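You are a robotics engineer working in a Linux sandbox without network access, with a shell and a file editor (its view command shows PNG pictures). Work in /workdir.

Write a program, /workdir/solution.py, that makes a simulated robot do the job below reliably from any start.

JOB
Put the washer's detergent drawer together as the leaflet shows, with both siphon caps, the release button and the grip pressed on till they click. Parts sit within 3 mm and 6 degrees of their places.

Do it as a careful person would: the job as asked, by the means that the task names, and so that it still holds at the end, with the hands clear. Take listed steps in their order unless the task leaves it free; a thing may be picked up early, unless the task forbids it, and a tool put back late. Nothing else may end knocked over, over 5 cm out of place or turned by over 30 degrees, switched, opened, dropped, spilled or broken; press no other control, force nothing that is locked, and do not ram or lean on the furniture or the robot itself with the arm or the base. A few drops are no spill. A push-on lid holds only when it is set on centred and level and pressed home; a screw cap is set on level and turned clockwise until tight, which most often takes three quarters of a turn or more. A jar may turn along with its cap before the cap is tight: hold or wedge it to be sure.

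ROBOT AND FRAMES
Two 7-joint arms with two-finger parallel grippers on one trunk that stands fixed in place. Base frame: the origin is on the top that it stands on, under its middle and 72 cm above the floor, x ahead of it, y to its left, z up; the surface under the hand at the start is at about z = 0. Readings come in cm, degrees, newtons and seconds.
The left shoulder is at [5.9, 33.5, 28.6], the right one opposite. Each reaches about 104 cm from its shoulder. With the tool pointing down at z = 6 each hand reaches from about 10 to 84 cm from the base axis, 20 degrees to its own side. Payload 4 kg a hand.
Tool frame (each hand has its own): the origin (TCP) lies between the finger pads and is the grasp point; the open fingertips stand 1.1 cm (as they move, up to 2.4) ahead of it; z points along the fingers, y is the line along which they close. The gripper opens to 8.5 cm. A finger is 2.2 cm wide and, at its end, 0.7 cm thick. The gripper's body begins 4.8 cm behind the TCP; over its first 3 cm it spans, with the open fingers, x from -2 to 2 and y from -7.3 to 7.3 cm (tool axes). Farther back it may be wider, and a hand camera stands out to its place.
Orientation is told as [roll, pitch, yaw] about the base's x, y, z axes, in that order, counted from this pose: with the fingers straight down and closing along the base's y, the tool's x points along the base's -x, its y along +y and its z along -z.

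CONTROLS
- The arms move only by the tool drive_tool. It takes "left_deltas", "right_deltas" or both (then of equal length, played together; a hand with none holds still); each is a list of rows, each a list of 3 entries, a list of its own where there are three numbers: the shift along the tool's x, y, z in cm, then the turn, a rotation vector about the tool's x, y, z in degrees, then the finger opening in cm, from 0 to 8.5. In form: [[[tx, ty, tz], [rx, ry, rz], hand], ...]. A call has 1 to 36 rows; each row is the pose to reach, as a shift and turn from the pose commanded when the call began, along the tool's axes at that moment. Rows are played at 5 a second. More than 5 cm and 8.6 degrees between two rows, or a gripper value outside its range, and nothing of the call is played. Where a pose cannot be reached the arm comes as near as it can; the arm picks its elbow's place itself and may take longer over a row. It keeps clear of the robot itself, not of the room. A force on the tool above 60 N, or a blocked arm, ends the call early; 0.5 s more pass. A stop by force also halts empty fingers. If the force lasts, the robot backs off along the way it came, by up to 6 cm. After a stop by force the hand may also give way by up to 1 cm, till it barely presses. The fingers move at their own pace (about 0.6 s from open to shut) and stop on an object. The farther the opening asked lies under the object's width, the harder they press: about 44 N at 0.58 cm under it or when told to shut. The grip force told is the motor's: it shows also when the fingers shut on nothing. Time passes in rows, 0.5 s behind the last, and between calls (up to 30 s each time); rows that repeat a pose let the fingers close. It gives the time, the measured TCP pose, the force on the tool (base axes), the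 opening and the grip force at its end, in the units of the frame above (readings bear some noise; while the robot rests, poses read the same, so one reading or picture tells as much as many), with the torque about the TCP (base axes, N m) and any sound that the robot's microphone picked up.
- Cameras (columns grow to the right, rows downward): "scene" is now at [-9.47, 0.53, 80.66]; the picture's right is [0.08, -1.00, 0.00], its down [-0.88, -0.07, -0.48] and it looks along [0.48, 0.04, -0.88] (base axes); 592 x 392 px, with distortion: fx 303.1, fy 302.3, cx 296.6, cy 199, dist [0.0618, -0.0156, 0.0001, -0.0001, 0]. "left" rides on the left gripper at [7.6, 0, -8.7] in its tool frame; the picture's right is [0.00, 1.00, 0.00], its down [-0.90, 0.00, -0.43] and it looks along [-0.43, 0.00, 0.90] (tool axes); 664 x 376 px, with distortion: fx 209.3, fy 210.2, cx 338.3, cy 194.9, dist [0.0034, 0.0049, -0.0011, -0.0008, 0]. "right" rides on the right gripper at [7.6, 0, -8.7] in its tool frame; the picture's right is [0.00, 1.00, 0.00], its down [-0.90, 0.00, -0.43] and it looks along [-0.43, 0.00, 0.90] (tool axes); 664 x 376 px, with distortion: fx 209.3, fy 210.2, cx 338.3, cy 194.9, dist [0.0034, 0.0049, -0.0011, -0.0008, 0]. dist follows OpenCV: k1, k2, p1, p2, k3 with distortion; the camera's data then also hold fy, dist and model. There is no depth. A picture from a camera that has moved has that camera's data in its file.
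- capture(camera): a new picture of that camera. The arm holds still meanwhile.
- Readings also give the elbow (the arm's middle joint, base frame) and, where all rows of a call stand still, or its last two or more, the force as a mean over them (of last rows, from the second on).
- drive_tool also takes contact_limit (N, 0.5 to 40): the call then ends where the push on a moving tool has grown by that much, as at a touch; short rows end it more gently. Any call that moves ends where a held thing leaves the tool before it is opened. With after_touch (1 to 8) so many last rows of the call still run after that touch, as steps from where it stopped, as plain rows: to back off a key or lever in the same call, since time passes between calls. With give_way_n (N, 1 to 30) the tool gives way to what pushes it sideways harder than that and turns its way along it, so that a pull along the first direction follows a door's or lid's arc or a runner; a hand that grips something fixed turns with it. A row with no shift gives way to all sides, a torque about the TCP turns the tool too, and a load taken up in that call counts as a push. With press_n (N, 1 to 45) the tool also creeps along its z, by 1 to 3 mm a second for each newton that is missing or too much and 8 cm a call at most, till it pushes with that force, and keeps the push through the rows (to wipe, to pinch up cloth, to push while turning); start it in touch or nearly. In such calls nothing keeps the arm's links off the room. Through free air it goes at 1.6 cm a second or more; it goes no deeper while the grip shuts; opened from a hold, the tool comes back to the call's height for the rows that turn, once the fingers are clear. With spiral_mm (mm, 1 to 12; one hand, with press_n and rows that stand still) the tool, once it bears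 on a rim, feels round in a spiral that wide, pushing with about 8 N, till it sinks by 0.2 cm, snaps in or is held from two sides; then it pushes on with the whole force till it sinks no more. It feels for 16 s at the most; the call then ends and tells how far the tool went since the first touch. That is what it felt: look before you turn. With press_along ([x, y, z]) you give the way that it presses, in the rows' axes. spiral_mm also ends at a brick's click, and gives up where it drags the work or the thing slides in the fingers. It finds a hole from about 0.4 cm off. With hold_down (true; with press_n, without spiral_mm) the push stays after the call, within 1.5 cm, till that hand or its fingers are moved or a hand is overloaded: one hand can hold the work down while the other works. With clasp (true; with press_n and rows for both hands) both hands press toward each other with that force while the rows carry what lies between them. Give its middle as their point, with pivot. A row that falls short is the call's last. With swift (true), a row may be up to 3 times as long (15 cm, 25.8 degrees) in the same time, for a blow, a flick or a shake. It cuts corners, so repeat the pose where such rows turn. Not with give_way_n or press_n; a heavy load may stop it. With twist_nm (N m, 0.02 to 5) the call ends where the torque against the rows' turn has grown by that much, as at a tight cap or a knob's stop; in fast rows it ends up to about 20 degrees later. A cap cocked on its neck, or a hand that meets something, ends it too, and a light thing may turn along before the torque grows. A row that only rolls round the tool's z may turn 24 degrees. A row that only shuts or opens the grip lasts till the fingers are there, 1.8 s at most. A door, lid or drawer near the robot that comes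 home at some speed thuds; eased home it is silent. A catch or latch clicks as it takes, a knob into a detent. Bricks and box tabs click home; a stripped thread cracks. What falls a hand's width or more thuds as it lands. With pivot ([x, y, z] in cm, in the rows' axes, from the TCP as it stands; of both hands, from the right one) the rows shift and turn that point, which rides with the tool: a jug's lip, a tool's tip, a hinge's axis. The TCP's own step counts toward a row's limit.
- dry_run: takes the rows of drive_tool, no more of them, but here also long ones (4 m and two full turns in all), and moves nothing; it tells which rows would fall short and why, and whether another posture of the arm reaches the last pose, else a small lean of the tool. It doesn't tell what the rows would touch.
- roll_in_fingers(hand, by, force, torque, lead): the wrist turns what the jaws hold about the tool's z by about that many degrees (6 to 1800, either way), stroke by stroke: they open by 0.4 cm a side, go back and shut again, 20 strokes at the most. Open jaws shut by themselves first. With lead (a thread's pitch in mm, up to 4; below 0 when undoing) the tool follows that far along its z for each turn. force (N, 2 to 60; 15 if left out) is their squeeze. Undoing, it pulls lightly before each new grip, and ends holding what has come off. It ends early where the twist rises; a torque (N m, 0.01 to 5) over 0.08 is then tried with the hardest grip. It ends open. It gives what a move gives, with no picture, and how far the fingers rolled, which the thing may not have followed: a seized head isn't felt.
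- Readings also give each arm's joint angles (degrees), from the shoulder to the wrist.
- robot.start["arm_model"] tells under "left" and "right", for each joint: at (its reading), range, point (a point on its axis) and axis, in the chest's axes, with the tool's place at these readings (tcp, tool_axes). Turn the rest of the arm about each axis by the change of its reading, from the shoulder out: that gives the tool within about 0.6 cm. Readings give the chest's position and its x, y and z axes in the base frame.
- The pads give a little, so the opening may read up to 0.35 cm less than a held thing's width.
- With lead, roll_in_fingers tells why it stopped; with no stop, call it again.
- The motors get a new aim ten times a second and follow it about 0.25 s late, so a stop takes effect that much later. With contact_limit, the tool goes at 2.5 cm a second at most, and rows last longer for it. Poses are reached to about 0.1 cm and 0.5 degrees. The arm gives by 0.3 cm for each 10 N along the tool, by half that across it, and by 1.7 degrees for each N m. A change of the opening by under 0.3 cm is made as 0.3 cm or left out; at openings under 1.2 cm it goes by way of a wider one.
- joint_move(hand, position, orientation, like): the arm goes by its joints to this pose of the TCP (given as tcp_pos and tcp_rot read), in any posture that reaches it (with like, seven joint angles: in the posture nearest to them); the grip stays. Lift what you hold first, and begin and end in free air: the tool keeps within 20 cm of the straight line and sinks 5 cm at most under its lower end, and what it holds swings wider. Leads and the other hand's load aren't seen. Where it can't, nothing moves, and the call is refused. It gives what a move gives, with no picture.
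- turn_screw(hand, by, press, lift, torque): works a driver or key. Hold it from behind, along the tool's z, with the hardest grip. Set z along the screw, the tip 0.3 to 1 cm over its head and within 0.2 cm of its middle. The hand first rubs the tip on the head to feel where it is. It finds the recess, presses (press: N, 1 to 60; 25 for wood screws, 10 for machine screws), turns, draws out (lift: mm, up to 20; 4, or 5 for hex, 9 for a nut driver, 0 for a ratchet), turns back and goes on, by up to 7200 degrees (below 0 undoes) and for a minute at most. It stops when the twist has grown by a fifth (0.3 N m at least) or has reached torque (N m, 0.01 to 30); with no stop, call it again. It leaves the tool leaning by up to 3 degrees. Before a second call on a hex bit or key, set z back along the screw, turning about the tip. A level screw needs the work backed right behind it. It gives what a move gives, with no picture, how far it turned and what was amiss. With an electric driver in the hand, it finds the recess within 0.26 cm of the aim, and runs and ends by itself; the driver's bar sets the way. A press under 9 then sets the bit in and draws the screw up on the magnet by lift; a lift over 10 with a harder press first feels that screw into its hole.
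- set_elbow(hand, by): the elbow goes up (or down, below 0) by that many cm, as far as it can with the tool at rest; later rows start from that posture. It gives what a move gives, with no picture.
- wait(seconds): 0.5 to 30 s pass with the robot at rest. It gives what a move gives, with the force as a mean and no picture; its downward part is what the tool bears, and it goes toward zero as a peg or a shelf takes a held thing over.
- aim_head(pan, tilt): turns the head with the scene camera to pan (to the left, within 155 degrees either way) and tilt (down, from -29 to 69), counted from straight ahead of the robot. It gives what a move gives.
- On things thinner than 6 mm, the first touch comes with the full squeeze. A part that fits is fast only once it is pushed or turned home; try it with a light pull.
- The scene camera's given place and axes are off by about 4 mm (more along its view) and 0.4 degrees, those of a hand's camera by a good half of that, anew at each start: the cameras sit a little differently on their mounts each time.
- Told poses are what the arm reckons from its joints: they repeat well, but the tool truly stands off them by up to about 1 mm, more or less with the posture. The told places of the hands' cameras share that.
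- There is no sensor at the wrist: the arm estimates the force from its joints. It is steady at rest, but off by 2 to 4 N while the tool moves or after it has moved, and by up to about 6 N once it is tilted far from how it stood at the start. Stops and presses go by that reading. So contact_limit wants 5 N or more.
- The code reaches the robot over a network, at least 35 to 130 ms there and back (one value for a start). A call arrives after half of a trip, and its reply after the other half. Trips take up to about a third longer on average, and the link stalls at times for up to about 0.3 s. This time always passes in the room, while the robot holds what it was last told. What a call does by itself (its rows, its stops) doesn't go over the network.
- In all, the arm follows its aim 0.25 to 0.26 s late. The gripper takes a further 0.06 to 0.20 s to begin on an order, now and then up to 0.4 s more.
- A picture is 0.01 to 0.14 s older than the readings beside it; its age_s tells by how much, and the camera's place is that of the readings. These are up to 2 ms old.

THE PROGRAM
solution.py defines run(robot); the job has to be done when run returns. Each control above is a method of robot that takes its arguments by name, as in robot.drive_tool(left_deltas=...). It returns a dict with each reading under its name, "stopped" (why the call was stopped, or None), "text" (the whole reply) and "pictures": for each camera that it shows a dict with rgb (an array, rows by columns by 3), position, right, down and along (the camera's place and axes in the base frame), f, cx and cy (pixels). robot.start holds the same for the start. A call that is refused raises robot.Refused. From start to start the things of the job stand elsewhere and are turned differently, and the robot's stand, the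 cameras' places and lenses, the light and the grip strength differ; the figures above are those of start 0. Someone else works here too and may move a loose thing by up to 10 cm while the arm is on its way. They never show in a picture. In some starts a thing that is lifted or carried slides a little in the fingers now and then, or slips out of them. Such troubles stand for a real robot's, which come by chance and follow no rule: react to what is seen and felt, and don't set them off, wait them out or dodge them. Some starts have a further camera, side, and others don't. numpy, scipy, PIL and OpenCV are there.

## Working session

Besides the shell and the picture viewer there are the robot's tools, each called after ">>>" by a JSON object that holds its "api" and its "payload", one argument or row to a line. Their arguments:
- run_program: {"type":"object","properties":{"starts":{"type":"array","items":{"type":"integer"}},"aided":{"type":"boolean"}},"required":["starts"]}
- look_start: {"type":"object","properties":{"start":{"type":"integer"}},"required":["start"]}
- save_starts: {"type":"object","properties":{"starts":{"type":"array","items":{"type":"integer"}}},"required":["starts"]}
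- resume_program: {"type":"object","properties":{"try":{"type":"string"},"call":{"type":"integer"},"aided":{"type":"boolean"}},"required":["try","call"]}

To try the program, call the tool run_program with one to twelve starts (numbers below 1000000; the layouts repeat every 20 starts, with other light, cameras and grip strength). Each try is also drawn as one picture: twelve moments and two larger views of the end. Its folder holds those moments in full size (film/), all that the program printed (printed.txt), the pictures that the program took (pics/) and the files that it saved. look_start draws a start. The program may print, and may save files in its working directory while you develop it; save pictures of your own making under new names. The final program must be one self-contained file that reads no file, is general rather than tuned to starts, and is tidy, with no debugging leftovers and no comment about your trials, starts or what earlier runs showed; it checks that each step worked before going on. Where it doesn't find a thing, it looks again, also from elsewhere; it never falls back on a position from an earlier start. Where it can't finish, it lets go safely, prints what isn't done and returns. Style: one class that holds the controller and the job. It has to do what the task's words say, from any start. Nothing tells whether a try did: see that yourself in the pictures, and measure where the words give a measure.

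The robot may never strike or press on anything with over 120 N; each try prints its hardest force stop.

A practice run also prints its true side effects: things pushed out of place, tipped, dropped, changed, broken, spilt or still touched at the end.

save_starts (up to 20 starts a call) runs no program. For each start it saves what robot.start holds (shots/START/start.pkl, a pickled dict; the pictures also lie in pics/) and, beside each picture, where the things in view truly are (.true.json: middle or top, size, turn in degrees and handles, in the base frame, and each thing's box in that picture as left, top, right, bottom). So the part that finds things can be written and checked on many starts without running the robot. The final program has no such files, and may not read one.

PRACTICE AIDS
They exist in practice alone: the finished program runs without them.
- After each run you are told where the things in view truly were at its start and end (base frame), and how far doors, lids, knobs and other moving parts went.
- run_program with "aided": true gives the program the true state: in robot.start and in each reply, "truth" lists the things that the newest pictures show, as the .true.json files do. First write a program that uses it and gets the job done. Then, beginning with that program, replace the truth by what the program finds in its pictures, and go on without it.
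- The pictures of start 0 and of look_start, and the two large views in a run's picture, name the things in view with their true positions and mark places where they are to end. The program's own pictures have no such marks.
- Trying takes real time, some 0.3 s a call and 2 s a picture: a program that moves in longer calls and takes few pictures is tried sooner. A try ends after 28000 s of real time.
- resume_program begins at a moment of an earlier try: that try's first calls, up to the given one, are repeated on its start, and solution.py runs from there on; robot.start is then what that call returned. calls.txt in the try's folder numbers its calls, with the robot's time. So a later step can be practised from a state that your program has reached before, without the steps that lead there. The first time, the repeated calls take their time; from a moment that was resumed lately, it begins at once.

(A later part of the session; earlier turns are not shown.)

```bash
cd /workdir && cat src/a_head.py src/b_motion.py
```

```text
"""Puts the washer's detergent drawer together in the order of its leaflet.

One hand, the worker, picks and sets every part; the other lends its camera from the side.
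Parts are found by colour and measured by fitting their outlines to the edges in the pictures.
Lengths are in cm and angles in degrees; a pose is a 4 x 4 matrix in the base frame.
"""
from copy import copy
from itertools import product
from types import SimpleNamespace

import cv2
import numpy as np
from numpy.linalg import inv, norm
from scipy.ndimage import gaussian_filter, map_coordinates
from scipy.spatial.transform import Rotation

NOISE = np.random.default_rng(0).uniform(-1, 1, (5000, 3))


def frame(x=0, y=0, z=0, roll=0, pitch=0, yaw=0):
    pose = np.eye(4)
    pose[:3, :3] = Rotation.from_euler("xyz", [roll, pitch, yaw], degrees=True).as_matrix()
    pose[:3, 3] = x, y, z
    return pose


def from_step(step):
    """The pose for a shift and a rotation vector."""
    pose = frame(*step[:3])
    pose[:3, :3] = Rotation.from_rotvec(step[3:], degrees=True).as_matrix()
    return pose


def to_step(pose):
    return np.r_[pose[:3, 3], Rotation.from_matrix(pose[:3, :3]).as_rotvec(degrees=True)]


def placed(pose, points):
    return points @ pose[:3, :3].T + pose[:3, 3]


def raised(pose, by):
    return frame(z=by) @ pose


def at_height(pose, z):
    return raised(pose, z - pose[2, 3])


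def backed(tool, by):
    return tool @ frame(z=-by)


def tilt(pose):
    """How far the pose's z axis is from the vertical, pointing up."""
    return np.degrees(np.arccos(np.clip(pose[2, 2], -1, 1)))


def standing(pose):
    """The nearest pose that stands level on the board."""
    return frame(*pose[:2, 3], BOARD_TOP, yaw=np.degrees(np.arctan2(pose[1, 0], pose[0, 0])))


def unit(vectors):
    return vectors / (norm(vectors, axis=-1, keepdims=True) + 1e-9)


def best(guesses):
    return max(guesses, key=lambda guess: guess[0])


def wrapped(angle):
    return (angle + 180) % 360 - 180


def spread(reach, step):
    """Evenly spaced values from -reach to reach."""
    return np.linspace(-reach, reach, 2 * int(np.ceil(reach / step - 1e-6)) + 1)


def box(x, y, z, rounding=0):
    """A box by its extent along each axis: a pair of limits, or a half size about zero."""
    low, high = np.transpose([(-s, s) if np.isscalar(s) else sorted(s) for s in (x, y, z)])
    return np.r_[low, high, rounding]


def rod(radius, foot, top, rounding=0, at=(0, 0)):
    return np.r_[at, radius, foot, top, rounding]


def tray(x, y, foot=0.15, top=4.2, wall=0.3):
    return [box(x, y, (foot, 0.4)),
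            *(box((s * x, s * (x - wall)), y, (foot, top)) for s in (-1, 1)),
            *(box(x, (s * y, s * (y - wall)), (foot, top)) for s in (-1, 1))]


def solid(boxes=(), rods=(), spacing=0.3):
    """A shape of boxes and upright rods, with points on its edges.

    Each point has the edge's direction, the normals of its two faces, a radius and a length.
    """
    boxes, rods = np.reshape(boxes, (-1, 7)), np.reshape(rods, (-1, 6))
    axes, marks = np.eye(3), []

    def straight_edges(low, high, radius, k):
        count = int(np.ceil((high[k] - low[k]) / spacing))
        length = (high[k] - low[k]) / count
        for first, second, n in product((-1, 1), (-1, 1), range(count)):
            a, b = first * axes[k - 1], second * axes[k - 2]
            point = (low + high) / 2 + (a + b) * ((high - low) / 2 - radius)
            point[k] = low[k] + (n + 0.5) * length
            marks.append([*point, *axes[k], *a, *b, radius, length])

    for limits, k in product(boxes, range(3)):
        straight_edges(limits[:3], limits[3:6], limits[6], k)
    for x, y, r, foot, top, rounding in rods:
        straight_edges(np.array([x - r, y - r, foot]), np.array([x + r, y + r, top]), r, 2)
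        for angle, (z, up) in product(np.arange(32) * np.pi / 16, ((foot, -1), (top, 1))):
            c, s = np.cos(angle), np.sin(angle)
            point = x + (r - rounding) * c, y + (r - rounding) * s, z - up * rounding
            marks.append([*point, -s, c, 0, c, s, 0, 0, 0, up, rounding, r / 5])
    marks = np.unique(np.round(marks, 5), axis=0)
    inset = 0.3 * boxes[:, 6:]
    shape = SimpleNamespace(low=boxes[:, :3] + inset, high=boxes[:, 3:6] - inset,
                            rods=rods[:, :5] + 0.3 * rods[:, 5:] * (0, 0, -1, 1, -1))
    point, a, b, radius = marks[:, :3], marks[:, 6:9], marks[:, 9:12], marks[:, 12:13]
    for probe in (a - b, b - a):
        start = point + radius * (a + b) + 0.02 * probe
        marks[crosses(shape, start, start + 0.001), 13] = 0
    marks = marks[marks[:, 13] > 0]
    shape.point, shape.along, shape.face_a, shape.face_b = np.split(marks[:, :12], 4, axis=1)
    shape.radius, shape.length = marks[:, 12], marks[:, 13]
    shape.hull = shape.point + shape.radius[:, None] * unit(shape.face_a + shape.face_b)
    shape.middle = (shape.hull.min(0) + shape.hull.max(0)) / 2
    shape.top = shape.hull[:, 2].max()
    shape.half = shape.hull.max(0) - shape.middle
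    cloud = shape.middle + shape.half * NOISE
    shape.core = cloud[crosses(shape, cloud, cloud + 0.001)][:len(NOISE) // 5]
    return shape


def crosses(shape, starts, end):
    """Which of the lines from the starts to the end pass through the shape."""
    starts, way = starts[:, None], (end - starts)[:, None] + 1e-9
    one, other = (shape.low - starts) / way, (shape.high - starts) / way
    enter, leave = np.minimum(one, other).max(2), np.maximum(one, other).min(2)
    if len(shape.rods):
        off = starts[..., :2] - shape.rods[:, :2]
        square = (way[..., :2] ** 2).sum(2)
        nearest = -(off * way[..., :2]).sum(2) / square
        half = nearest ** 2 - ((off ** 2).sum(2) - shape.rods[:, 2] ** 2) / square
        half = np.sqrt(np.maximum(half, 0))
        ends = (shape.rods[:, 3:] - starts[..., 2:]) / way[..., 2:]
        enter = np.hstack([enter, np.maximum(nearest - half, ends.min(2))])
        leave = np.hstack([leave, np.minimum(nearest + half, ends.max(2))])
    return (np.maximum(enter, 0) < np.minimum(leave, 1)).any(1)


def fingertip(opening):
    """How far the fingertips stand ahead of the TCP."""
    return np.sqrt(5.7 ** 2 - (opening / 2 - 0.55) ** 2) - 3.24


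def gripper(opening, camera=False):
    """Boxes in the tool frame that cover the fingers, their links, the palm and the camera."""
    tip, gap = fingertip(opening), opening / 2 + 0.03
    boxes = [box(3.8, 4.5, (-16, -6.5))] + camera * [box((-6, 10.5), 3, (-16, -7))]
    for s in (-1, 1):
        boxes += [box(1.2, (s * gap, s * (gap + 1.3)), (tip - 4, tip + 0.1)),
                  box(1.5, (s * (gap + 0.3), s * (gap + 3.0)), (tip - 5.5, tip - 3.3)),
                  box(2.0, (s * (gap - 0.8), s * (gap + 4.5)), (-10, tip - 4.5))]
    boxes = np.array(boxes)
    return SimpleNamespace(low=boxes[:, :3], high=boxes[:, 3:6], rods=())


def covered(points, tool, opening):
    """How many of the points a hand at that pose would cover."""
    hand, points = gripper(opening, camera=True), placed(inv(tool), points)
    points = points[(points[:, 2] < 2.6) & (abs(points) < 16).all(1), None]
    return ((points > hand.low) & (points < hand.high)).all(2).any(1).sum()


def body_shape():
    boxes = tray(7, 11, 0, 5) + [box(0.15, 11, (0, 5))]
    boxes += [box((0, x), (y - 0.15, y + 0.15), (0, 5)) for x, y in ((7, 2), (7, -5.15), (-7, 5.3))]
    boxes += [box(3.8, (11, 11.5), (0, 5)), box(4.8, (11.5, 12), (0, 5))]
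    boxes += [box(x, (y + s * 0.275, y + s * 0.575), (0, 4.7))
              for x, y, s in product(((-6.7, -6.3), (-0.55, -0.15)), (-0.5, -7.5), (-1, 1))]
    return solid(boxes, [rod(r, 0, top, at=(3.425, -8)) for r, top in ((0.5, 4.3), (0.8, 3))], 0.45)


def front_shape():
    return solid([box(8.2, (-0.2, 1.2), (0, 6.6), 0.34), box(2.5, (0.2, 0.8), (6, 7.6)),
                  box(5.6, (-1.2, 0), (4.8, 5.6)),
                  *(box((s * 3.95, s * 5.6), (-1.2, 0), (0, 5.6)) for s in (-1, 1))])


TUBE = [rod(0.6, 0.3, 5.6), rod(0.8, 0.3, 2.0)]
CAP = solid(rods=[rod(1.06, 0, 3.9), rod(1.4, 3.8, 4.7, 0.15)])
PLATE = solid([box(3.2, 0.2, (0, 4.4)), box(1.3, 0.2, (0, 6.6))])
GRIP = solid([box(5.5, 1.2, (0, 1.7), 0.34), box(2.55, 0.33, (0, 0.2))])
BUTTON = solid(rods=[rod(0.86, 0, 2.1), rod(1.4, 2.0, 3.2, 0.15)])

# The parts in the leaflet's order, each with its origin in the middle of its foot.
# repeat: the turn after which it looks the same (0: round).   base, seat: what it sits on, where.
# entry: how far over the seat it meets its guides.   clicks: it has to be pressed on.
# pinch: y and z of the fingertips, the turn of the hand and the width between the pads.
BODY = dict(name="body", colour="white, silver", shape=body_shape(), repeat=360)
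PARTS = [
    dict(name="softener insert", colour="light blue", shape=solid(tray(3.2, 4.22), TUBE),
         repeat=180, base="body", seat=(3.425, 6.425, 0.4), entry=4.6, pinch=(0, 2.25, 0, 1.2)),
    dict(name="bleach insert", colour="olive, wood", shape=solid(tray(3.2, 3.37), TUBE),
         repeat=180, base="body", seat=(3.425, -1.575, 0.4), entry=4.6, pinch=(0, 2.25, 0, 1.2)),
    dict(name="prewash insert", colour="green",
         shape=solid(tray(3.22, 2.54) + [box(0.3, 1.2, (0.3, 6.2))]),
         repeat=180, base="body", seat=(-3.425, 8.075, 0.4), entry=4.6, pinch=(0, 2.2, 90, 0.6)),
    dict(name="blue siphon cap", colour="blue, light blue", shape=CAP, clicks=True,
         repeat=0, base="softener insert", seat=(0, 0, 2.0), entry=3.6, pinch=(0, 2.8, 0, 2.8)),
    dict(name="yellow siphon cap", colour="yellow, olive", shape=CAP, clicks=True,
         repeat=0, base="bleach insert", seat=(0, 0, 2.0), entry=3.6, pinch=(0, 2.8, 0, 2.8)),
    dict(name="liquid gate", colour="teal", shape=PLATE,
         repeat=180, base="body", seat=(-3.425, -0.5, 0.4), entry=4.6, pinch=(0, 2.9, 0, 0.4)),
    dict(name="outlet grid", colour="grey, silver", shape=PLATE,
         repeat=180, base="body", seat=(-3.425, -7.5, 0.4), entry=4.6, pinch=(0, 2.9, 0, 0.4)),
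    dict(name="release button", colour="red", shape=BUTTON, clicks=True,
         repeat=0, base="body", seat=(3.425, -8, 3.0), entry=1.3, pinch=(0, 1.6, 0, 2.8)),
    dict(name="front", colour="grey, black", shape=front_shape(),
         repeat=360, base="body", seat=(0, 12.27, 0.2), entry=4.8, pinch=(0.5, 5.7, 0, 1.4)),
    dict(name="grip", colour="white, silver", shape=GRIP, clicks=True,
         repeat=180, base="front", seat=(0, 0.5, 6.6), entry=1.0, pinch=(0, 0.2, 0, 2.4)),
]

# Lit and shaded tints, in a light that gives the work board the first of its own.
TINTS = {
    "board": [(76, 93, 120), (50, 63, 85)], "wood": [(211, 187, 140), (160, 128, 85)],
    "black": [(20, 20, 19)], "white": [(220, 219, 215)], "silver": [(155, 154, 150)],
    "grey": [(98, 98, 98), (66, 66, 69), (42, 42, 46)],
    "light blue": [(160, 190, 218), (105, 138, 172), (66, 102, 138)],
    "blue": [(86, 134, 205), (28, 70, 150)], "olive": [(205, 195, 125), (135, 120, 58)],
    "yellow": [(224, 205, 69), (160, 130, 18)], "red": [(198, 77, 67), (110, 22, 20)],
    "green": [(135, 175, 138), (66, 102, 68), (32, 60, 34)],
    "teal": [(14, 86, 88), (70, 145, 145)],
}

DOWN = np.diag([-1.0, 1.0, -1.0, 1.0])     # the tool's axes when its angles read zero
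CAMERA = np.array([[0, -0.9026, -0.4305, 7.56], [1, 0, 0, 0],
                   [0, -0.4305, 0.9026, -8.6], [0, 0, 0, 1]])     # in the tool frame
SIDE = {"left": 1, "right": -1}
WORKER, HELPER = SIDE
OPEN = 8.5
TRAVEL_HEIGHT = 19
UPPER_ARM, FOREARM, HAND = 42.1, 31.4, 31
REST = {"left": frame(33, 34, 30, yaw=180) @ DOWN, "right": frame(24, -32, 35, yaw=90) @ DOWN}
MEETING = (35, 6, 26)     # where one hand passes a part to the other
WIDE_TOUR = [frame(33, y, 24, yaw=180) @ DOWN for y in (34, 12, -10)]
CLOSE_TOUR = [frame(x, y, 17, yaw=yaw) @ DOWN for x, yaw, ys in (
    (33, 260, (-6, 10, 26, 40)), (35, 180, (32, 16, 0, -16)), (33, 100, (-22, -6, 10, 26))) for y in ys]
FOUND, CLEAR = 0.18, 0.45     # shares of a part's outline that lie on edges
BOARD_TOP = 0.9
CELL = 0.5
SPACE = np.moveaxis(np.mgrid[10:56:CELL, -36:56:CELL, 0:12:CELL], 0, -1)     # where to search
TABLE = SPACE[:, :, 0]

# How far a pose may be off before a fit: three shifts and three turns.
MOUNT_PLAY = (0.25, 0.25, 0.25, 0.4, 0.4, 0.4)
VIEW_PLAY = (0.05, 0.05, 0.05, 0.12, 0.12, 0.12)
STANDING_PLAY = (1, 1, 0.03, 0.1, 0.1, 5)
SEATED_PLAY = (0.15, 0.15, 0.02, 0.3, 0.3, 1)
FIXED_PLAY = (0.03, 0.03, 0.03, 0.1, 0.1, 0.1)
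LOOSE_PLAY = (1, 1, 1, 5, 5, 5)
HELD_PLAY = (1, 0.1, 1, 0.3, 5, 2)
GLARE_PLAY = 0.5     # pixels

# Where a part that does not go in is tried next, across its seat.
PECKS = [(0, 0), (0, 0), (0.1, 0), (-0.1, 0), (0, 0.1), (0, -0.1), (0.1, 0.1), (-0.1, -0.1),
         (0.1, -0.1), (-0.1, 0.1), (0.2, 0), (-0.2, 0), (0, 0.2), (0, -0.2)]


class Assembler:
    """Drives the robot through the job. A step that fails raises RuntimeError."""

    def __init__(self, robot):
        self.robot, self.state = robot, robot.start
        self.aim = {hand: self.tool(hand) for hand in SIDE}     # the poses last commanded
        self.opening = {hand: OPEN for hand in SIDE}
        self.mount = {hand: np.eye(4) for hand in SIDE}     # corrections of the cameras' places
        self.held = {}     # for a hand that holds something: its width
        self.clicked = False
        self.spot = None     # a free place on the board
        self.chance = np.random.default_rng(0)
        named = {p["name"]: SimpleNamespace(**{"clicks": False, **p}, pose=None, seated=False)
                 for p in [BODY] + PARTS}
        self.body, *self.parts = named.values()
        for part in self.parts:
            part.base = named[part.base]

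    def located(self):
        return [part for part in [self.body] + self.parts if part.pose is not None]

    @staticmethod
    def seat(part):
        return part.base.pose @ frame(*part.seat)

    def reseat(self):
        """Lets the parts that are put on follow the body."""
        for part in self.parts:
            if part.seated:
                part.pose = self.seat(part)

    # ---------------------------------------------------------------- moving

    def tool(self, hand):
        return frame(*self.state[hand + "_tcp_pos"], *self.state[hand + "_tcp_rot"]) @ DOWN

    def drive(self, hand, target=None, opening=None, step=4.5, hold=0, **options):
        """Moves the tool in a straight line, then holds it there for so many rows."""
        if opening is not None:
            self.opening[hand] = float(opening)
        move = np.zeros(6) if target is None else to_step(inv(self.aim[hand]) @ target)
        count = int(np.ceil(np.clip(max(norm(move[:3]) / step, norm(move[3:]) / 8), 1, 36 - hold)))
        rows = [[*(min(k / count, 1) * move).reshape(2, 3).tolist(), self.opening[hand]]
                for k in range(1, count + hold + 1)]
        self.state = self.robot.drive_tool(**{hand + "_deltas": rows}, **options)
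        stopped, heard = self.state["stopped"], str(self.state.get("heard"))
        self.clicked = (self.clicked or "snap" in heard) and "pop" not in heard
        aim = self.aim[hand] @ from_step(move)
        error = to_step(inv(aim) @ self.tool(hand))
        trust = 1 if stopped or norm(error[:3]) > 0.25 else 0.4 if move.any() else 0.1
        self.aim[hand] = aim @ from_step(trust * error)
        self.check_hold()
        if stopped and not options:
            raise RuntimeError(f"the {hand} hand was stopped: {stopped}")

    def check_hold(self):
        for hand, width in self.held.items():
            if abs(self.state[hand + "_width"] - width) > 0.35:
                del self.held[hand]
                raise RuntimeError(f"it slipped out of the {hand} hand")

    def feel(self, hand, target, step=0.5):
        """Moves the hand slowly till it touches something; tells whether it did."""
        self.drive(hand, target, step=step, contact_limit=7)
        return bool(self.state["stopped"])

    @staticmethod
    def posture(hand, pose):
        """The arm's joint angles with the tool at that pose and the elbow straight up."""
        x, y, z = pose[:3, 3] - HAND * pose[:3, 2] - (6, 33 * SIDE[hand], 28.6)
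        cosine = (x * x + y * y + z * z - UPPER_ARM ** 2 - FOREARM ** 2) / (2 * UPPER_ARM * FOREARM)
        pan, bend = np.arctan2(y, x), np.arccos(np.clip(cosine, -1, 1))
        lift = np.arctan2(np.hypot(x, y), z)
        lift -= np.arctan2(FOREARM * np.sin(bend), UPPER_ARM + FOREARM * cosine)
        forearm = Rotation.from_euler("ZY", [pan, lift + bend])
        wrist = forearm.inv() * Rotation.from_matrix(pose[:3, :3] * (-1, -1, 1))
        angles = np.degrees([-pan, lift, 0, bend, *wrist.as_euler("ZYZ")])
        angles[::2] *= SIDE[hand]
        return angles

    def travel(self, hand, target, opening=None):
        """Moves through free air, turning the way that the wrist allows."""
        twist = wrapped(self.posture(hand, target)[4::2].sum())
        turn = SIDE[hand] * (self.state[hand + "_joint angles"][6] - twist)
        if abs(turn) > 120:
            halfway = frame(yaw=turn / 2) @ self.tool(hand)
            halfway[:3, 3] = (self.tool(hand)[:3, 3] + target[:3, 3]) / 2
            self.drive(hand, halfway, opening)
        self.drive(hand, target, opening)
        if not self.is_at(hand, target):
            self.swing(hand, target)

    def is_at(self, hand, target):
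        error = to_step(inv(target) @ self.tool(hand))
        return norm(error[:3]) < 1 and norm(error[3:]) < 4

    def swing(self, hand, target):
        """Goes to the pose by the joints, into the posture with the elbow up."""
        angles = Rotation.from_matrix((target @ DOWN)[:3, :3]).as_euler("xyz", degrees=True)
        self.state = self.robot.joint_move(
            hand=hand, position=target[:3, 3].tolist(), orientation=angles.tolist(),
            like=self.posture(hand, target).tolist())
        self.aim[hand] = self.tool(hand)
        self.check_hold()
        if not self.is_at(hand, target):
            raise RuntimeError(f"the {hand} hand does not get there")

    def rise(self, hand):
        if self.tool(hand)[2, 3] < TRAVEL_HEIGHT - 0.5:
            self.drive(hand, at_height(self.tool(hand), TRAVEL_HEIGHT))

    def rest(self, hand):
        if not self.is_at(hand, REST[hand]):
            self.travel(hand, REST[hand])

    def point_camera(self, hand, target, distance, yaw, elevation):
        pose = frame(*target, pitch=elevation - 64.5, yaw=yaw) @ DOWN @ frame(*-CAMERA[:3, 3])
        self.travel(hand, pose @ frame(*-distance * CAMERA[:3, 2]), OPEN)

    def watch(self, part):
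        """Brings the helper to look at the part's seat, along the worker's closing line."""
        closing = (self.seat(part) @ part.grasp)[:2, 1]
        yaw = 90 if abs(closing[1]) > abs(closing[0]) else 135
        self.point_camera(HELPER, raised(self.seat(part), part.entry + 2)[:3, 3], 26, yaw, 30)

    def grasp(self, hand, target, width):
        """Moves the fingers along their axis round something of that width and shuts them."""
        self.drive(hand, opening=min(width + 1.5, OPEN), hold=1)
        self.drive(hand, backed(target, norm((self.tool(hand) - target)[:3, 3]) - 0.4))
        if self.feel(hand, target) and norm((self.tool(hand) - target)[:3, 3]) > 0.6:
            raise RuntimeError("the fingers met something on their way")
        self.drive(hand, opening=0, hold=3)
        if abs(self.state[hand + "_width"] - width) > min(0.2 + 0.1 * width, 0.6):
            raise RuntimeError("the fingers missed it")
        self.held[hand] = self.state[hand + "_width"]

    def let_go(self, hand, distance):
        """Opens the fingers a little and draws them back."""
        self.held.pop(hand, None)
        self.drive(hand, opening=min(self.state[hand + "_width"] + 0.7, OPEN), hold=2)
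        self.drive(hand, backed(self.tool(hand), distance), step=2)

    def set_down(self, hand, pose):
        """Puts what the hand holds on the free spot, with the tool turned like that pose."""
        above = frame(*self.spot[:2] - pose[:2, 3]) @ at_height(pose, TRAVEL_HEIGHT)
        self.swing(hand, above)
        self.feel(hand, at_height(above, BOARD_TOP + 1))
        self.let_go(hand, 6)
        self.drive(hand, above)

    # ---------------------------------------------------------------- planning

    def obstacles(self, part):
        return np.vstack([placed(p.pose, p.shape.hull) for p in self.located() if p is not part])

    def ceiling(self, part, start, end, margin):
        """The highest point of the other parts beside the way from start to end."""
        points = self.obstacles(part)
        offsets, way = points[:, :2] - start[:2, 3], end[:2, 3] - start[:2, 3]
        along = np.clip(offsets @ way / (way @ way + 1e-9), 0, 1)
        return points[norm(offsets - along[:, None] * way, axis=1) < margin, 2].max(initial=3)

    def strain(self, hand, pose):
        """How awkward a pose is for that arm."""
        bend, roll, pitch, twist = self.posture(hand, pose)[3:]
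        excess = np.abs([wrapped(roll + twist), bend - 83, pitch, twist]) - (60, 55, 105, 160)
        return norm(excess.clip(0) / (60, 2.8, 4, 5)) ** 2

    @staticmethod
    def pinches(part):
        """The part's own pinch in all ways: a turn of the part, the tool's pose in it, a cost."""
        y, z, hand_turn, width = part.pinch
        for turn, flip, lean in product(range(0, 360, part.repeat or 30), (0, 180), (0, -15, 15)):
            grasp = frame(0, y, z + fingertip(width) + abs(lean) / 75, 0, lean, hand_turn + flip)
            yield frame(yaw=turn), grasp @ DOWN, abs(lean) / 45

    def plan_grasp(self, part):
        """Chooses the pinch that suits the arm best, both at the part and at its seat."""
        plans, obstacles = [], self.obstacles(part)
        for turn, grasp, cost in self.pinches(part):
            here, there = part.pose @ turn @ grasp, self.seat(part) @ grasp
            cost += self.strain(WORKER, here) + self.strain(WORKER, there)
            cost += 0.1 * covered(obstacles, here, part.pinch[3] + 1.5)
            cost += (norm(to_step(inv(here) @ there)[3:])
                     + 0.2 * norm(to_step(inv(here) @ self.tool(WORKER))[3:])) / 500
            plans.append((cost, part.pose @ turn, grasp))
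        _, part.pose, part.grasp = min(plans, key=lambda plan: plan[0])

    def holds(self, hand, part):
        """The best ways to take a fallen part from above: a cost, the tool's pose, the width."""
        points = placed(part.pose, np.vstack([part.shape.core, part.shape.hull]))
        obstacles, axes = np.vstack([points, self.obstacles(part)]), part.pose[:3, :3].T
        if not part.repeat:
            axes = unit(np.array([axes[2], np.cross(axes[2], (0, 0, 1))]))
        axes[abs(axes[:, 2]) < 0.1, 2] = 0
        axes, holds = axes[abs(axes[:, 2]) < 0.55], []
        floor = min(points[:, 2].min(), points[:, 2].max() - 0.9)     # a flat part: press down
        for (x, y, z), lean, _ in product([*axes, *-axes], (0, -20, 20), range(50)):
            roll, yaw = np.degrees([np.arcsin(z), np.arctan2(-x, y)])
            tips = frame(*self.chance.choice(points), roll, 0, yaw) @ frame(pitch=lean) @ DOWN
            tips = at_height(tips, max(tips[2, 3] - 1, floor + abs(lean) / 50 + abs(z)))
            between = placed(inv(tips), points)
            between = between[(abs(between[:, 0]) < 1.1) & (between[:, 2] < 0)]
            if len(between) < 10 or np.ptp(between[:, 1]) > OPEN - 1.2:
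                continue
            ends = between[:, 1].min(), between[:, 1].max()
            touches = [between[abs(between[:, 1] - end) < 0.12] for end in ends]
            one, other = (touch.mean(0) for touch in touches)
            width = np.ptp(ends)
            tool = tips @ frame(0, np.mean(ends), -fingertip(width))
            cost = (self.strain(hand, at_height(tool, TRAVEL_HEIGHT)) + abs(lean) / 45 + width / 30
                    + 0.1 * covered(obstacles, tool, width + 1.5)
                    + 0.1 * norm(tips[:2, 3] - points[:, :2].mean(0))
                    + 0.2 / max(-max(one[2], other[2]), 0.02)
                    + 0.2 / np.clip(min(np.ptp(touch[:, 2]) for touch in touches), 0.2, 0.7)
                    + norm((one - other)[::2]) + abs(one + other)[0])
            holds.append((cost, tool, width))
        if not holds:
            raise RuntimeError("it can't be taken as it lies")
        return sorted(holds, key=lambda hold: hold[0])[:60]

    @staticmethod
    def meeting_pose(part, pinch, hold):
        """The part's pose when the worker has it by the pinch and the helper by the hold,
        each reaching in from its own side."""
        ways = [pinch[:3, 2] - hold[:3, 2] + 0.01 * pinch[:3, 0],
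                pinch[:3, 2] + hold[:3, 2] + 0.01 * pinch[:3, 1]]
        pose = frame(*MEETING)
        pose[:3, :3] = Rotation.align_vectors(-np.eye(3)[1:], unit(np.array(ways)))[0].as_matrix()
        return pose @ frame(*-part.shape.middle)

    def plan_handover(self, part):
        """Chooses how the helper takes a fallen part so that the worker can pinch it as well.

        Gives the cost, the helper's hold in the part and its width.
        """
        plans = []
        pinches = [(turn, grasp, cost + self.strain(WORKER, self.seat(part) @ grasp))
                   for turn, grasp, cost in self.pinches(part)]
        for cost, tool, width in self.holds(HELPER, part):
            hand = gripper(width + 0.7, camera=True)
            points = (hand.low + hand.high) / 2 + NOISE[:400, None] * ((hand.high - hand.low) / 2 + 0.35)
            for turn, grasp, extra in pinches:
                hold = inv(part.pose @ turn) @ tool
                meeting = self.meeting_pose(part, grasp, hold)
                extra += 0.3 * covered(points.reshape(-1, 3), inv(hold) @ grasp, part.pinch[3] + 1.5)
                extra += 0.2 * self.strain(WORKER, meeting @ grasp)
                extra += 0.2 * self.strain(HELPER, meeting @ hold)
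                plans.append((cost + extra, hold, width, part.pose @ turn, grasp))
        *plan, part.pose, part.grasp = min(plans, key=lambda plan: plan[0])
        return plan
```

```bash
cd /workdir && cat src/c_vision.py src/d_find.py
```

```text
    # ---------------------------------------------------------------- pictures

    def look(self, hand):
        """A new picture of that hand's camera, with what is needed to measure in it."""
        picture = self.robot.capture(camera=hand)["pictures"][hand]
        told = frame(*picture["position"])
        axes = np.transpose([picture["right"], picture["down"], picture["along"]])
        told[:3, :3] = Rotation.from_matrix(axes).as_matrix()
        image = np.asarray(picture["rgb"], np.float32)
        return SimpleNamespace(
            hand=hand, lens=picture, image=image, glare=0, told=told, pose=told @ self.mount[hand],
            edges=self.edge_field(image), colours=self.colour_names(image),
            masked=np.zeros(image.shape[:2], np.uint8), crease=0.2,
            grippers=[(gripper(self.state[h + "_width"]), self.tool(h)) for h in SIDE])

    @staticmethod
    def edge_field(image):
        """At each pixel the direction of its edge as a doubled angle, longer for a clear edge."""
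        smooth = cv2.GaussianBlur(image, (0, 0), 0.7)
        dx, dy = (cv2.Sobel(smooth, -1, *order, scale=1 / 8) for order in ((1, 0), (0, 1)))
        xx, yy, xy = (cv2.transform(v, np.ones((1, 3))) for v in (dx * dx, dy * dy, dx * dy))
        return np.dstack([xx - yy, 2 * xy]) / (xx + yy + 12 ** 2)[..., None]

    @staticmethod
    def colour_names(image):
        """At each pixel the number of the nearest colour, balanced by the work board."""
        image = cv2.GaussianBlur(image, (0, 0), 0.7)
        bluish = image[(image[..., 2] > 1.25 * image[..., 0]) & (image[..., 2] > 50)]
        if len(bluish) > 5000:
            gain = TINTS["board"][0] / np.median(bluish[::7], axis=0)
            image = np.where(image > 250, 250, image * gain.astype(np.float32))
        traits = np.float32([[1, 0, 0.22], [-1, -1, 0.22], [0, 1, 0.22]])
        tints = np.log(np.float32(sum(TINTS.values(), [])) + 12) @ traits
        numbers = np.repeat(np.arange(len(TINTS)), [len(t) for t in TINTS.values()])
        likeness = np.log(image.reshape(-1, 3) + 12) @ (traits @ tints.T) - (tints ** 2).sum(1) / 2
        return numbers[likeness.argmax(1)].reshape(image.shape[:2])

    @staticmethod
    def coloured(view, colour):
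        return np.float32([name in colour.split(", ") for name in TINTS])[view.colours]

    def own_edges(self, part, view, blur):
        """The view's edge field, blurred, and weakened away from the part's colour."""
        near_colour = cv2.dilate(self.coloured(view, part.colour), np.ones((5, 5)))
        return cv2.GaussianBlur(view.edges * (0.35 + 0.65 * near_colour[..., None]), (0, 0), blur)

    @staticmethod
    def project(view, points):
        """The pixels of the points, and whether they lie in the picture."""
        x, y, z = np.moveaxis(placed(inv(view.pose), points), -1, 0)
        x, y = x / np.maximum(z, 0.5), y / np.maximum(z, 0.5)
        lens, r = view.lens, x * x + y * y
        k1, k2, p1, p2, k3 = lens.get("dist", np.zeros(5))
        radial = 1 + r * (k1 + r * (k2 + r * k3))
        u = lens["f"] * (x * radial + 2 * p1 * x * y + p2 * (r + 2 * x * x)) + lens["cx"]
        v = lens.get("fy", lens["f"]) * (y * radial + 2 * p2 * x * y + p1 * (r + 2 * y * y))
        pixels = np.stack([u, v + lens["cy"]], -1)
        limit = np.subtract(view.image.shape[1::-1], 5)
        return pixels, (z > 2) & (r < 4) & ((pixels > 4) & (pixels < limit)).all(-1)

    @staticmethod
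    def sample(image, pixels, smoothing=cv2.INTER_LINEAR):
        return cv2.remap(image, np.float32(pixels), None, smoothing)

    def visible(self, view, points, part, also=()):
        """Which of the points show in the view, past the hands, the other parts and the mask;
        then the rows and columns of those."""
        pixels, keep = self.project(view, points)
        pixels = np.int32(np.round(pixels * keep[:, None]))[:, ::-1]
        keep[keep] = view.masked[tuple(pixels[keep].T)] == 0
        others = [(p.shape, p.pose) for p in self.located() if p is not part]
        for shape, pose in [*also, *view.grippers, *others]:
            back = inv(pose)
            keep[keep] = ~crosses(shape, placed(back, points[keep]), placed(back, view.pose[:3, 3]))
        return keep, tuple(pixels[keep].T)

    def outline(self, part, pose, view, most=10000):
        """The part's edges as the view shows them at that pose: points, pixels and normals."""
        shape = part.shape
        sight = placed(inv(pose), view.pose[:3, 3]) - shape.point
        a, b = (shape.face_a * sight).sum(1), (shape.face_b * sight).sum(1)
        chosen = np.flatnonzero((a * b < 0) | (a > 0) & (b > 0) & (shape.radius < view.crease))
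        stride = len(chosen) // most + 1
        chosen = chosen[::stride]
        out = unit(abs(b[:, None]) * shape.face_a + abs(a[:, None]) * shape.face_b)[chosen]
        local = shape.point[chosen] + shape.radius[chosen, None] * out
        keep = self.visible(view, placed(pose, local + 0.03 * out), part, [(shape, pose)])[0]
        ahead = local + (shape.along * shape.length[:, None])[chosen]
        points = placed(pose, np.array([local[keep], ahead[keep]]))
        pixels, further = self.project(view, points)[0]
        return SimpleNamespace(points=points[0], pixels=pixels,
                               normals=unit(further - pixels)[:, ::-1] * (-1, 1),
                               weights=stride * np.minimum(norm(further - pixels, axis=1), 4) / 4)

    def edge_offsets(self, view, line, reach):
        """How far along each normal the picture has an edge, how clear that edge is, and which
        way an overexposed side of it has pushed it."""
        steps = np.arange(-reach - 1, reach + 1.01, 0.25)
        track = line.pixels[:, None] + steps[:, None] * line.normals[:, None]
        beside = line.normals[:, None, ::-1] * (-1, 1)
        profile = sum(self.sample(view.image, track + k * beside, cv2.INTER_CUBIC)
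                      for k in (-1, 0, 1)) / 3
        slope = norm(profile[:, 4:] - profile[:, :-4], axis=2)
        before, here, after, steps = slope[:, :-2], slope[:, 1:-1], slope[:, 2:], steps[3:-3]
        peaks = here * (here >= before) * (here > after)
        chosen = (peaks * np.exp(-1.4 * (steps / reach) ** 2)).argmax(1)
        at = np.arange(len(chosen)), chosen
        bend = np.minimum(before[at] - 2 * here[at] + after[at], -1e-3)
        offsets = steps[chosen] + np.clip((before[at] - after[at]) / bend, -1, 1) / 8
        sides = [profile[at[0], np.clip(chosen + 3 + k, 0, len(steps) + 5)].mean(1) for k in (-5, 5)]
        glare = np.clip((np.array(sides) - 200) / 50, 0, 1)
        return offsets, np.clip((peaks[at] - 5) / 20, 0, 1), glare[0] - glare[1]

    # ---------------------------------------------------------------- measuring

    def sweep(self, part, poses, shifts, views, blur):
        """Tries each pose with each shift; gives the one that suits the edges and colours best."""
        fields = [(self.own_edges(part, view, blur), self.coloured(view, part.colour))
                  for view in views]
        guesses = []
        for pose in poses:
            core = placed(pose, part.shape.core[:60])
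            on_edges, length, in_colour, count = np.zeros(len(shifts)), 10, 0, 10
            for view, (edges, colour) in zip(views, fields):
                line = self.outline(part, pose, view, most=450)
                inside = core[self.visible(view, core, part)[0]]
                if len(line.points) and len(inside):
                    x, y = line.normals.T
                    wanted = np.c_[x * x - y * y, 2 * x * y] * line.weights[:, None]
                    pixels = self.project(view, line.points + shifts[:, None])[0]
                    on_edges += self.sample(edges, pixels).reshape(len(shifts), -1) @ wanted.ravel()
                    pixels = self.project(view, inside + shifts[:, None])[0]
                    in_colour += self.sample(colour, pixels).sum(1)
                    length, count = length + line.weights.sum(), count + len(inside)
            scores = on_edges / length + 0.15 * in_colour / count
            guesses.append((scores.max(), frame(*shifts[scores.argmax()]) @ pose))
        return best(guesses)[1]

    def edge_equations(self, part, pivot, view, reach):
        """For each point of the outline: how it moves in the picture with the part, the camera
        and glare, how far it has to move, its weight and how clear its edge is."""
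        line = self.outline(part, part.pose, view)
        if not len(line.points):
            return np.zeros((0, 16))
        local = placed(inv(view.pose), line.points)
        inward = -(line.normals * local[:, :2]).sum(1) / local[:, 2]
        pull = np.c_[line.normals, inward] * view.lens["f"] / local[:, 2:]
        with_camera = -np.c_[pull, np.radians(np.cross(local, pull))]
        pull = pull @ view.pose[:3, :3].T @ pivot[:3, :3]
        with_part = np.c_[pull, np.radians(np.cross(placed(inv(pivot), line.points), pull))]
        offsets, clearness, glare = self.edge_offsets(view, line, reach)
        offsets -= view.glare * glare
        return np.c_[with_part, with_camera, glare, offsets, line.weights, clearness]

    @staticmethod
    def agreement(slopes, weights, agree):
        """The share of an outline that lies on edges; low if that fixes only one direction."""
        ways = unit(slopes)
        found, whole = (ways.T * weights * agree) @ ways, (ways.T * weights) @ ways + np.eye(3)
        shares = np.sort(np.linalg.eigvals(np.linalg.solve(whole, found)).real.clip(0))
        return np.sqrt(shares[1] * shares[2])

    def fit(self, views, free, calibrate=None, reaches=(2.5, 2, 1.5, 1.5)):
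        """Moves parts and cameras till the outlines lie on the edges; notes each part's match.

        free lists (part, pivot, play): the part may shift and turn by that much in that frame.
        calibrate names a hand whose camera mount is fitted too.
        """
        originals, views = views, [copy(view) for view in views]
        plays = [play for _, _, play in free] + [VIEW_PLAY] * len(views) + [MOUNT_PLAY]
        stiffness = 1 / np.r_[np.ravel(plays), [GLARE_PLAY] * len(views)] ** 2
        moved = np.zeros(len(stiffness))
        for reach in reaches:
            table = []
            for (k, (part, pivot, _)), (n, view) in product(enumerate(free), enumerate(views)):
                rows = self.edge_equations(part, pivot, view, reach)
                slopes = np.zeros((len(rows), len(plays), 6))
                slopes[:, k], slopes[:, len(free) + n] = rows[:, :6], rows[:, 6:12]
                slopes[:, -1] = rows[:, 6:12] * (view.hand == calibrate)
                table.append(np.c_[slopes.reshape(-1, 6 * len(plays)),
                                   rows[:, 12:13] * np.eye(len(views))[n],
                                   rows[:, 13:], [k] * len(rows)])
            table = np.vstack(table)
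            slopes, (offsets, weights, clearness, owners) = table[:, :-4], table[:, -4:].T
            step = np.zeros(len(moved))
            for _ in range(6):
                agree = clearness / (1 + ((offsets - slopes @ step) / (0.5 * reach)) ** 2) ** 2
                weighted = slopes.T * (2 * weights * agree)
                step = np.linalg.solve(weighted @ slopes + np.diag(stiffness),
                                       weighted @ offsets - stiffness * moved)
            moved += step
            *changes, remount = map(from_step, step[:-len(views)].reshape(-1, 6))
            for k, (part, pivot, _) in enumerate(free):
                part.pose = pivot @ changes[k] @ inv(pivot) @ part.pose
                own = owners == k
                part.match = self.agreement(slopes[own, 6 * k:6 * k + 3], weights[own], agree[own])
                part.support = weights[own] @ agree[own]
            for view, change, glare in zip(views, changes[len(free):], step[-len(views):]):
                view.pose = view.pose @ change @ (remount if view.hand == calibrate else np.eye(4))
                view.glare += glare
            if calibrate:
                self.mount[calibrate] = self.mount[calibrate] @ remount
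        for view in originals:
            view.pose = view.told @ self.mount[view.hand]
    # ---------------------------------------------------------------- finding

    def colour_map(self, part, colour, heights, views):
        """Over the table: the share of the lines of sight through these heights that show the
        colour, leaving out what other parts and the hands cover."""
        shown, seen = 0, 0.5
        for view in views:
            free = np.ones(view.colours.shape, np.float32)
            covers = [placed(p.pose, p.shape.hull) for p in self.located() if p is not part]
            covers += [placed(pose, np.array(list(product(*zip(low, high)))))
                       for shape, pose in view.grippers for low, high in zip(shape.low, shape.high)]
            for points in covers:
                if placed(inv(view.pose), points)[:, 2].min() > 0.5:
                    pixels = np.clip(self.project(view, points)[0], -5000, 5000)
                    cv2.fillConvexPoly(free, cv2.convexHull(np.int32(pixels)), 0)
            layers = np.dstack([free * self.coloured(view, colour), free])
            for height in heights:
                pixels, inside = self.project(view, TABLE + (0, 0, height))
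                values = self.sample(layers, pixels) * inside[..., None]
                shown, seen = shown + values[..., 0], seen + values[..., 1]
        return np.float32(shown / seen)

    def likely_places(self, part, views):
        """The places where the part's colour stands out most, and whether each is on the board."""
        board = np.uint8(self.colour_map(part, "board", [BOARD_TOP], views) > 0.4)
        rims = cv2.findContours(board, cv2.RETR_EXTERNAL, cv2.CHAIN_APPROX_SIMPLE)[0]
        board[:] = 0
        if rims:
            cv2.fillConvexPoly(board, cv2.convexHull(max(rims, key=cv2.contourArea)), 1)
        heights = BOARD_TOP + part.shape.top * np.array([0.4, 0.65, 0.9])
        share = (0.3 + 0.7 * board) * self.colour_map(part, part.colour, heights, views) ** 2
        size = norm(part.shape.half[:2])
        blob = cv2.GaussianBlur(share, (0, 0), size) - cv2.GaussianBlur(share, (0, 0), 2 * size)
        peaks = (blob == cv2.dilate(blob, np.ones((9, 9)))) & (blob > max(0.3 * blob.max(), 0.01))
        order = np.argsort(-blob[peaks])[:3]
        return zip(TABLE[peaks][order] + (0, 0, BOARD_TOP), board[peaks][order])

    def home_in(self, part, views, reach, turn):
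        """Sweeps a standing part about its pose in ever finer steps, then fits it."""
        size, step = norm(part.shape.half[:2]), max(reach / 6, 0.2)
        distance = min(norm(view.pose[:3, 3] - part.pose[:3, 3]) for view in views)
        while step > 0.1:
            turn_step = np.degrees(step / size)
            turns = spread(turn if part.repeat else 0, turn_step)
            shifts = np.array(list(product(spread(reach, step), spread(reach, step), [0])))
            part.pose = self.sweep(part, [part.pose @ frame(yaw=t) for t in turns], shifts, views,
                                   blur=0.6 * step * views[0].lens["f"] / distance)
            reach, turn, step = 2.4 * step, 1.6 * turn_step, 0.4 * step
        self.fit(views, [(part, part.pose, STANDING_PLAY)])

    def likeness(self, part, views):
        """The match of a fitted part, lessened as far as its inside does not show its colour."""
        points = placed(part.pose, part.shape.core[:300])
        shown = np.hstack([self.coloured(view, part.colour)[self.visible(view, points, part)[1]]
                           for view in views])
        return part.match * min(1, 0.2 + shown.sum() / (len(shown) + 20))

    def apart(self, part, gap):
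        """1 if the part, as posed, keeps that gap from the others; 0 if much of it does not."""
        points = placed(part.pose, part.shape.core)
        ends = points + gap * unit(NOISE[:len(points)])
        near = sum(crosses(p.shape, placed(inv(p.pose), points), placed(inv(p.pose), ends))
                   for p in self.located() if p is not part and part is not self.body)
        return max(0, 1 - 4 * np.mean(near))

    def locate(self, part, views):
        """Measures a standing part where it was, and looks for it all over the table.

        Tells whether it was found; if not, it has no pose.
        """
        guesses, before = [(FOUND, None)], part.pose
        if before is not None:
            self.home_in(part, views, reach=1.2, turn=5)
            guesses.append((1.15 * self.likeness(part, views), part.pose))
        for place, on_board in self.likely_places(part, views):
            for half_turn in range(1 + (before is None and part.repeat == 360)):
                part.pose = frame(yaw=180 * half_turn) if before is None else before.copy()
                part.pose[:3, 3] = place
                self.home_in(part, views, reach=1 + 0.25 * norm(part.shape.half[:2]), turn=90)
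                score = self.likeness(part, views) * self.apart(part, 0.6) * (1 if on_board else 0.5)
                guesses.append((score, part.pose))
        part.match, part.pose = best(guesses)
        return part.pose is not None

    def tour(self, poses):
        views = []
        self.rise(WORKER)
        for pose in poses:
            self.travel(WORKER, pose, OPEN)
            views.append(self.look(WORKER))
        return views

    def find_body(self):
        for poses in (WIDE_TOUR, CLOSE_TOUR):
            views = self.tour(poses)
            if self.locate(self.body, views):
                self.reseat()
                return views
        raise RuntimeError("the body was not found")

    def note_free_spot(self, views):
        """Notes the widest bare place on the board that both hands reach."""
        bare = np.uint8(self.colour_map(None, "board", [BOARD_TOP], views) > 0.4)
        room = cv2.distanceTransform(bare, cv2.DIST_L2, 5) / 2
        room -= 0.15 * norm(TABLE[..., :2] - (30, 0), axis=2)
        self.spot = TABLE[np.unravel_index(room.argmax(), room.shape)]

    def mask_known_edges(self, view):
        pixels = np.vstack([self.outline(part, part.pose, view).pixels for part in self.located()])
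        view.masked[tuple(np.int32(pixels.round()).T[::-1])] = 1
        view.masked = cv2.dilate(view.masked, np.ones((7, 7)))

    def traces(self, part, views):
        """For each cell of the space over the table: how far the views agree that it has the
        part's colour, and a quadratic form that tells so for an edge in any direction."""
        cells = SPACE.reshape(-1, 3)
        sums = np.zeros((len(cells), 11), np.float32)
        for view in views:
            near = np.flatnonzero(norm(cells[:, :2] - view.pose[:2, 3], axis=1) < 24)
            keep, pixels = self.visible(view, cells[near], part)
            sight = unit(cells[near[keep]] - view.pose[:3, 3])
            x, y = np.cross(view.pose[:3, 1], sight), np.cross(sight, view.pose[:3, 0])
            cosine, sine = self.own_edges(part, view, blur=2.5)[pixels].T[..., None, None]
            form = (cosine * (y[..., None] * y[:, None] - x[..., None] * x[:, None])
                    - 2 * sine * x[..., None] * y[:, None])
            colour = self.coloured(view, part.colour)[pixels]
            sums[near[keep]] += np.c_[np.ones(len(colour)), colour, form.reshape(-1, 9)]
        means = sums[:, 1:] / (sums[:, :1] + 1)
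        return means[:, 0] ** 2, means[:, 1:].reshape(-1, 3, 3)

    def tumble(self, part, places, turns, colour, forms):
        """From each of these places and turns of the part, tries ever smaller changes at random
        to suit its traces; gives the best poses that differ."""
        shape, scores = part.shape, np.full(len(places), -np.inf)
        marks = self.chance.choice(len(shape.point), 100, p=shape.length / shape.length.sum())
        shell = shape.middle + (shape.half + 1) * NOISE[:50] / abs(NOISE[:50]).max(1)[:, None]
        points = np.vstack([shape.hull[marks], shape.core[:50], shell]) - shape.middle
        for scale in np.geomspace(0.75, 0.08, 60):
            shifts, spins = self.chance.normal(0, scale, (2, len(places), 3))
            shifted = places + shifts
            turned = Rotation.from_rotvec(1.5 * spins / norm(shape.half)).as_matrix() @ turns
            moved = points @ turned.swapaxes(1, 2) + shifted[:, None]
            cells = np.int32(np.round((moved - SPACE[0, 0, 0]) / CELL))
            cells = np.ravel_multi_index(cells.T, SPACE.shape[:3], mode="clip").T
            ways = shape.along[marks] @ turned.swapaxes(1, 2)
            upward = 1.5 + turned[:, 2] @ (shape.face_a + shape.face_b)[marks].T
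            results = (np.einsum("np,npi,npij,npj->n", upward, ways, forms[cells[:, :100]], ways)
                       + colour[cells[:, 100:]] @ np.repeat([0.8, -0.5], 50)
                       + 40 * moved[:, :100, 2].min(1).clip(max=0))
            better = results > scores
            places[better], turns[better] = shifted[better], turned[better]
            scores = np.maximum(scores, results)
        poses = []
        for k in np.argsort(-scores):
            pose = frame(*places[k] - turns[k] @ shape.middle)
            pose[:3, :3] = turns[k]
            near = [other for other in poses if norm(placed(other, shape.middle) - places[k]) < 3]
            if len(near) < 20 and not any(self.alike(part, pose, other, 0.7, 15) for other in near):
                poses.append(pose)
            if len(poses) == 40:
                break
        return poses

    def likely_poses(self, part, colour, forms):
        """Tumbles the part where its colour stands out, then from the best poses' quarter turns."""
        volume, size = colour.reshape(SPACE.shape[:3]), norm(part.shape.half)
        blobs = gaussian_filter(volume, size / 2) - gaussian_filter(volume, size)
        odds = np.float64(blobs.clip(1e-6).ravel()) ** 2
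        places = self.chance.choice(SPACE.reshape(-1, 3), 3000, p=odds / odds.sum())
        turns = Rotation.random(len(places), self.chance).as_matrix()
        poses = np.repeat(self.tumble(part, places, turns, colour, forms), 3, axis=0)
        places = np.repeat(poses[:, :3] @ (*part.shape.middle, 1), 24, axis=0)
        turns = poses[:, None, :3, :3] @ Rotation.create_group("O").as_matrix()
        return self.tumble(part, places, turns.reshape(-1, 3, 3), colour, forms)

    @staticmethod
    def alike(part, one, other, distance, angle):
        """Whether two poses of the part are the same, apart from turns that don't show."""
        error = inv(one) @ other
        across = {0: 1, 180: abs(error[0, 0]), 360: error[0, 0]}[part.repeat]
        return norm(error[:3, 3]) < distance and min(across, error[2, 2]) > np.cos(np.radians(angle))

    def search(self, part):
        """Looks for a lost part from close by, wherever and however it may lie."""
        part.pose, views = None, self.tour(CLOSE_TOUR)
        self.note_free_spot(views)
        for view in views:
            self.mask_known_edges(view)
            view.crease = CREASE
        guesses = []
        for part.pose in [self.seat(part)] + self.likely_poses(part, *self.traces(part, views)):
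            middle = part.pose @ frame(*part.shape.middle)
            near = [view for view in views if self.project(view, middle[:3, 3])[1]]
            near = sorted(near, key=lambda view: norm(view.pose[:2, 3] - middle[:2, 3]))[:6]
            if len(near) > 1:
                self.fit(near, [(part, middle, LOOSE_PLAY)], reaches=(6, 4, 3, 2, 1.5, 1.5))
                score = self.likeness(part, near) * self.apart(part, 0.01)
                if score > FOUND:
                    guesses.append((score * part.support, score, part.pose))
        if not guesses:
            raise RuntimeError("it was not found")
        _, part.match, part.pose = best(guesses)

    def measure_held(self, part):
        """Measures how the part sits in the fingers and where its seat is, with both cameras."""
        views, tool = [self.look(hand) for hand in SIDE], self.tool(WORKER)
        part.pose = before = tool @ from_step(part.slide) @ inv(part.grasp)
        self.home_in(self.body, views, reach=1.2, turn=5)
        if self.body.match < CLEAR and not self.locate(self.body, views):
            raise RuntimeError("the body is out of sight")
        self.body.pose = standing(self.body.pose)
        self.reseat()
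        twists = spread(12 if len(part.shape.rods) and part.repeat else 0, 4)
        poses = [tool @ frame(pitch=pitch, yaw=twist) @ inv(tool) @ before
                 for pitch, twist in product(spread(18, 3), twists)]
        shifts = np.array(list(product(spread(1.5, 0.15), [0], spread(2.1, 0.15) + 1.5)))
        slid = self.sweep(part, poses, shifts @ tool[:3, :3].T, views, blur=1.2)
        matches = []
        for part.pose in (before, slid):
            self.fit(views, [(part, tool, HELD_PLAY)])
            matches.append(self.likeness(part, views))
        part.pose = slid if matches[1] > 1.1 * matches[0] else before
        self.fit_together(part, tool, HELD_PLAY, views)
        part.slide = to_step(inv(tool) @ part.pose @ part.grasp) * (1, 0, 1, 0, 1, len(twists) > 1)
        if part.match < FOUND:
            raise RuntimeError("it can't be made out in the fingers")
        return self.seat(part) @ inv(part.pose) @ tool

    def fit_together(self, part, pivot, play, views):
        free = [(part, pivot, play), (self.body, self.body.pose, STANDING_PLAY)]
        if part.base is not self.body:
            free.append((part.base, part.base.pose, SEATED_PLAY))
        self.fit(views, free)
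```

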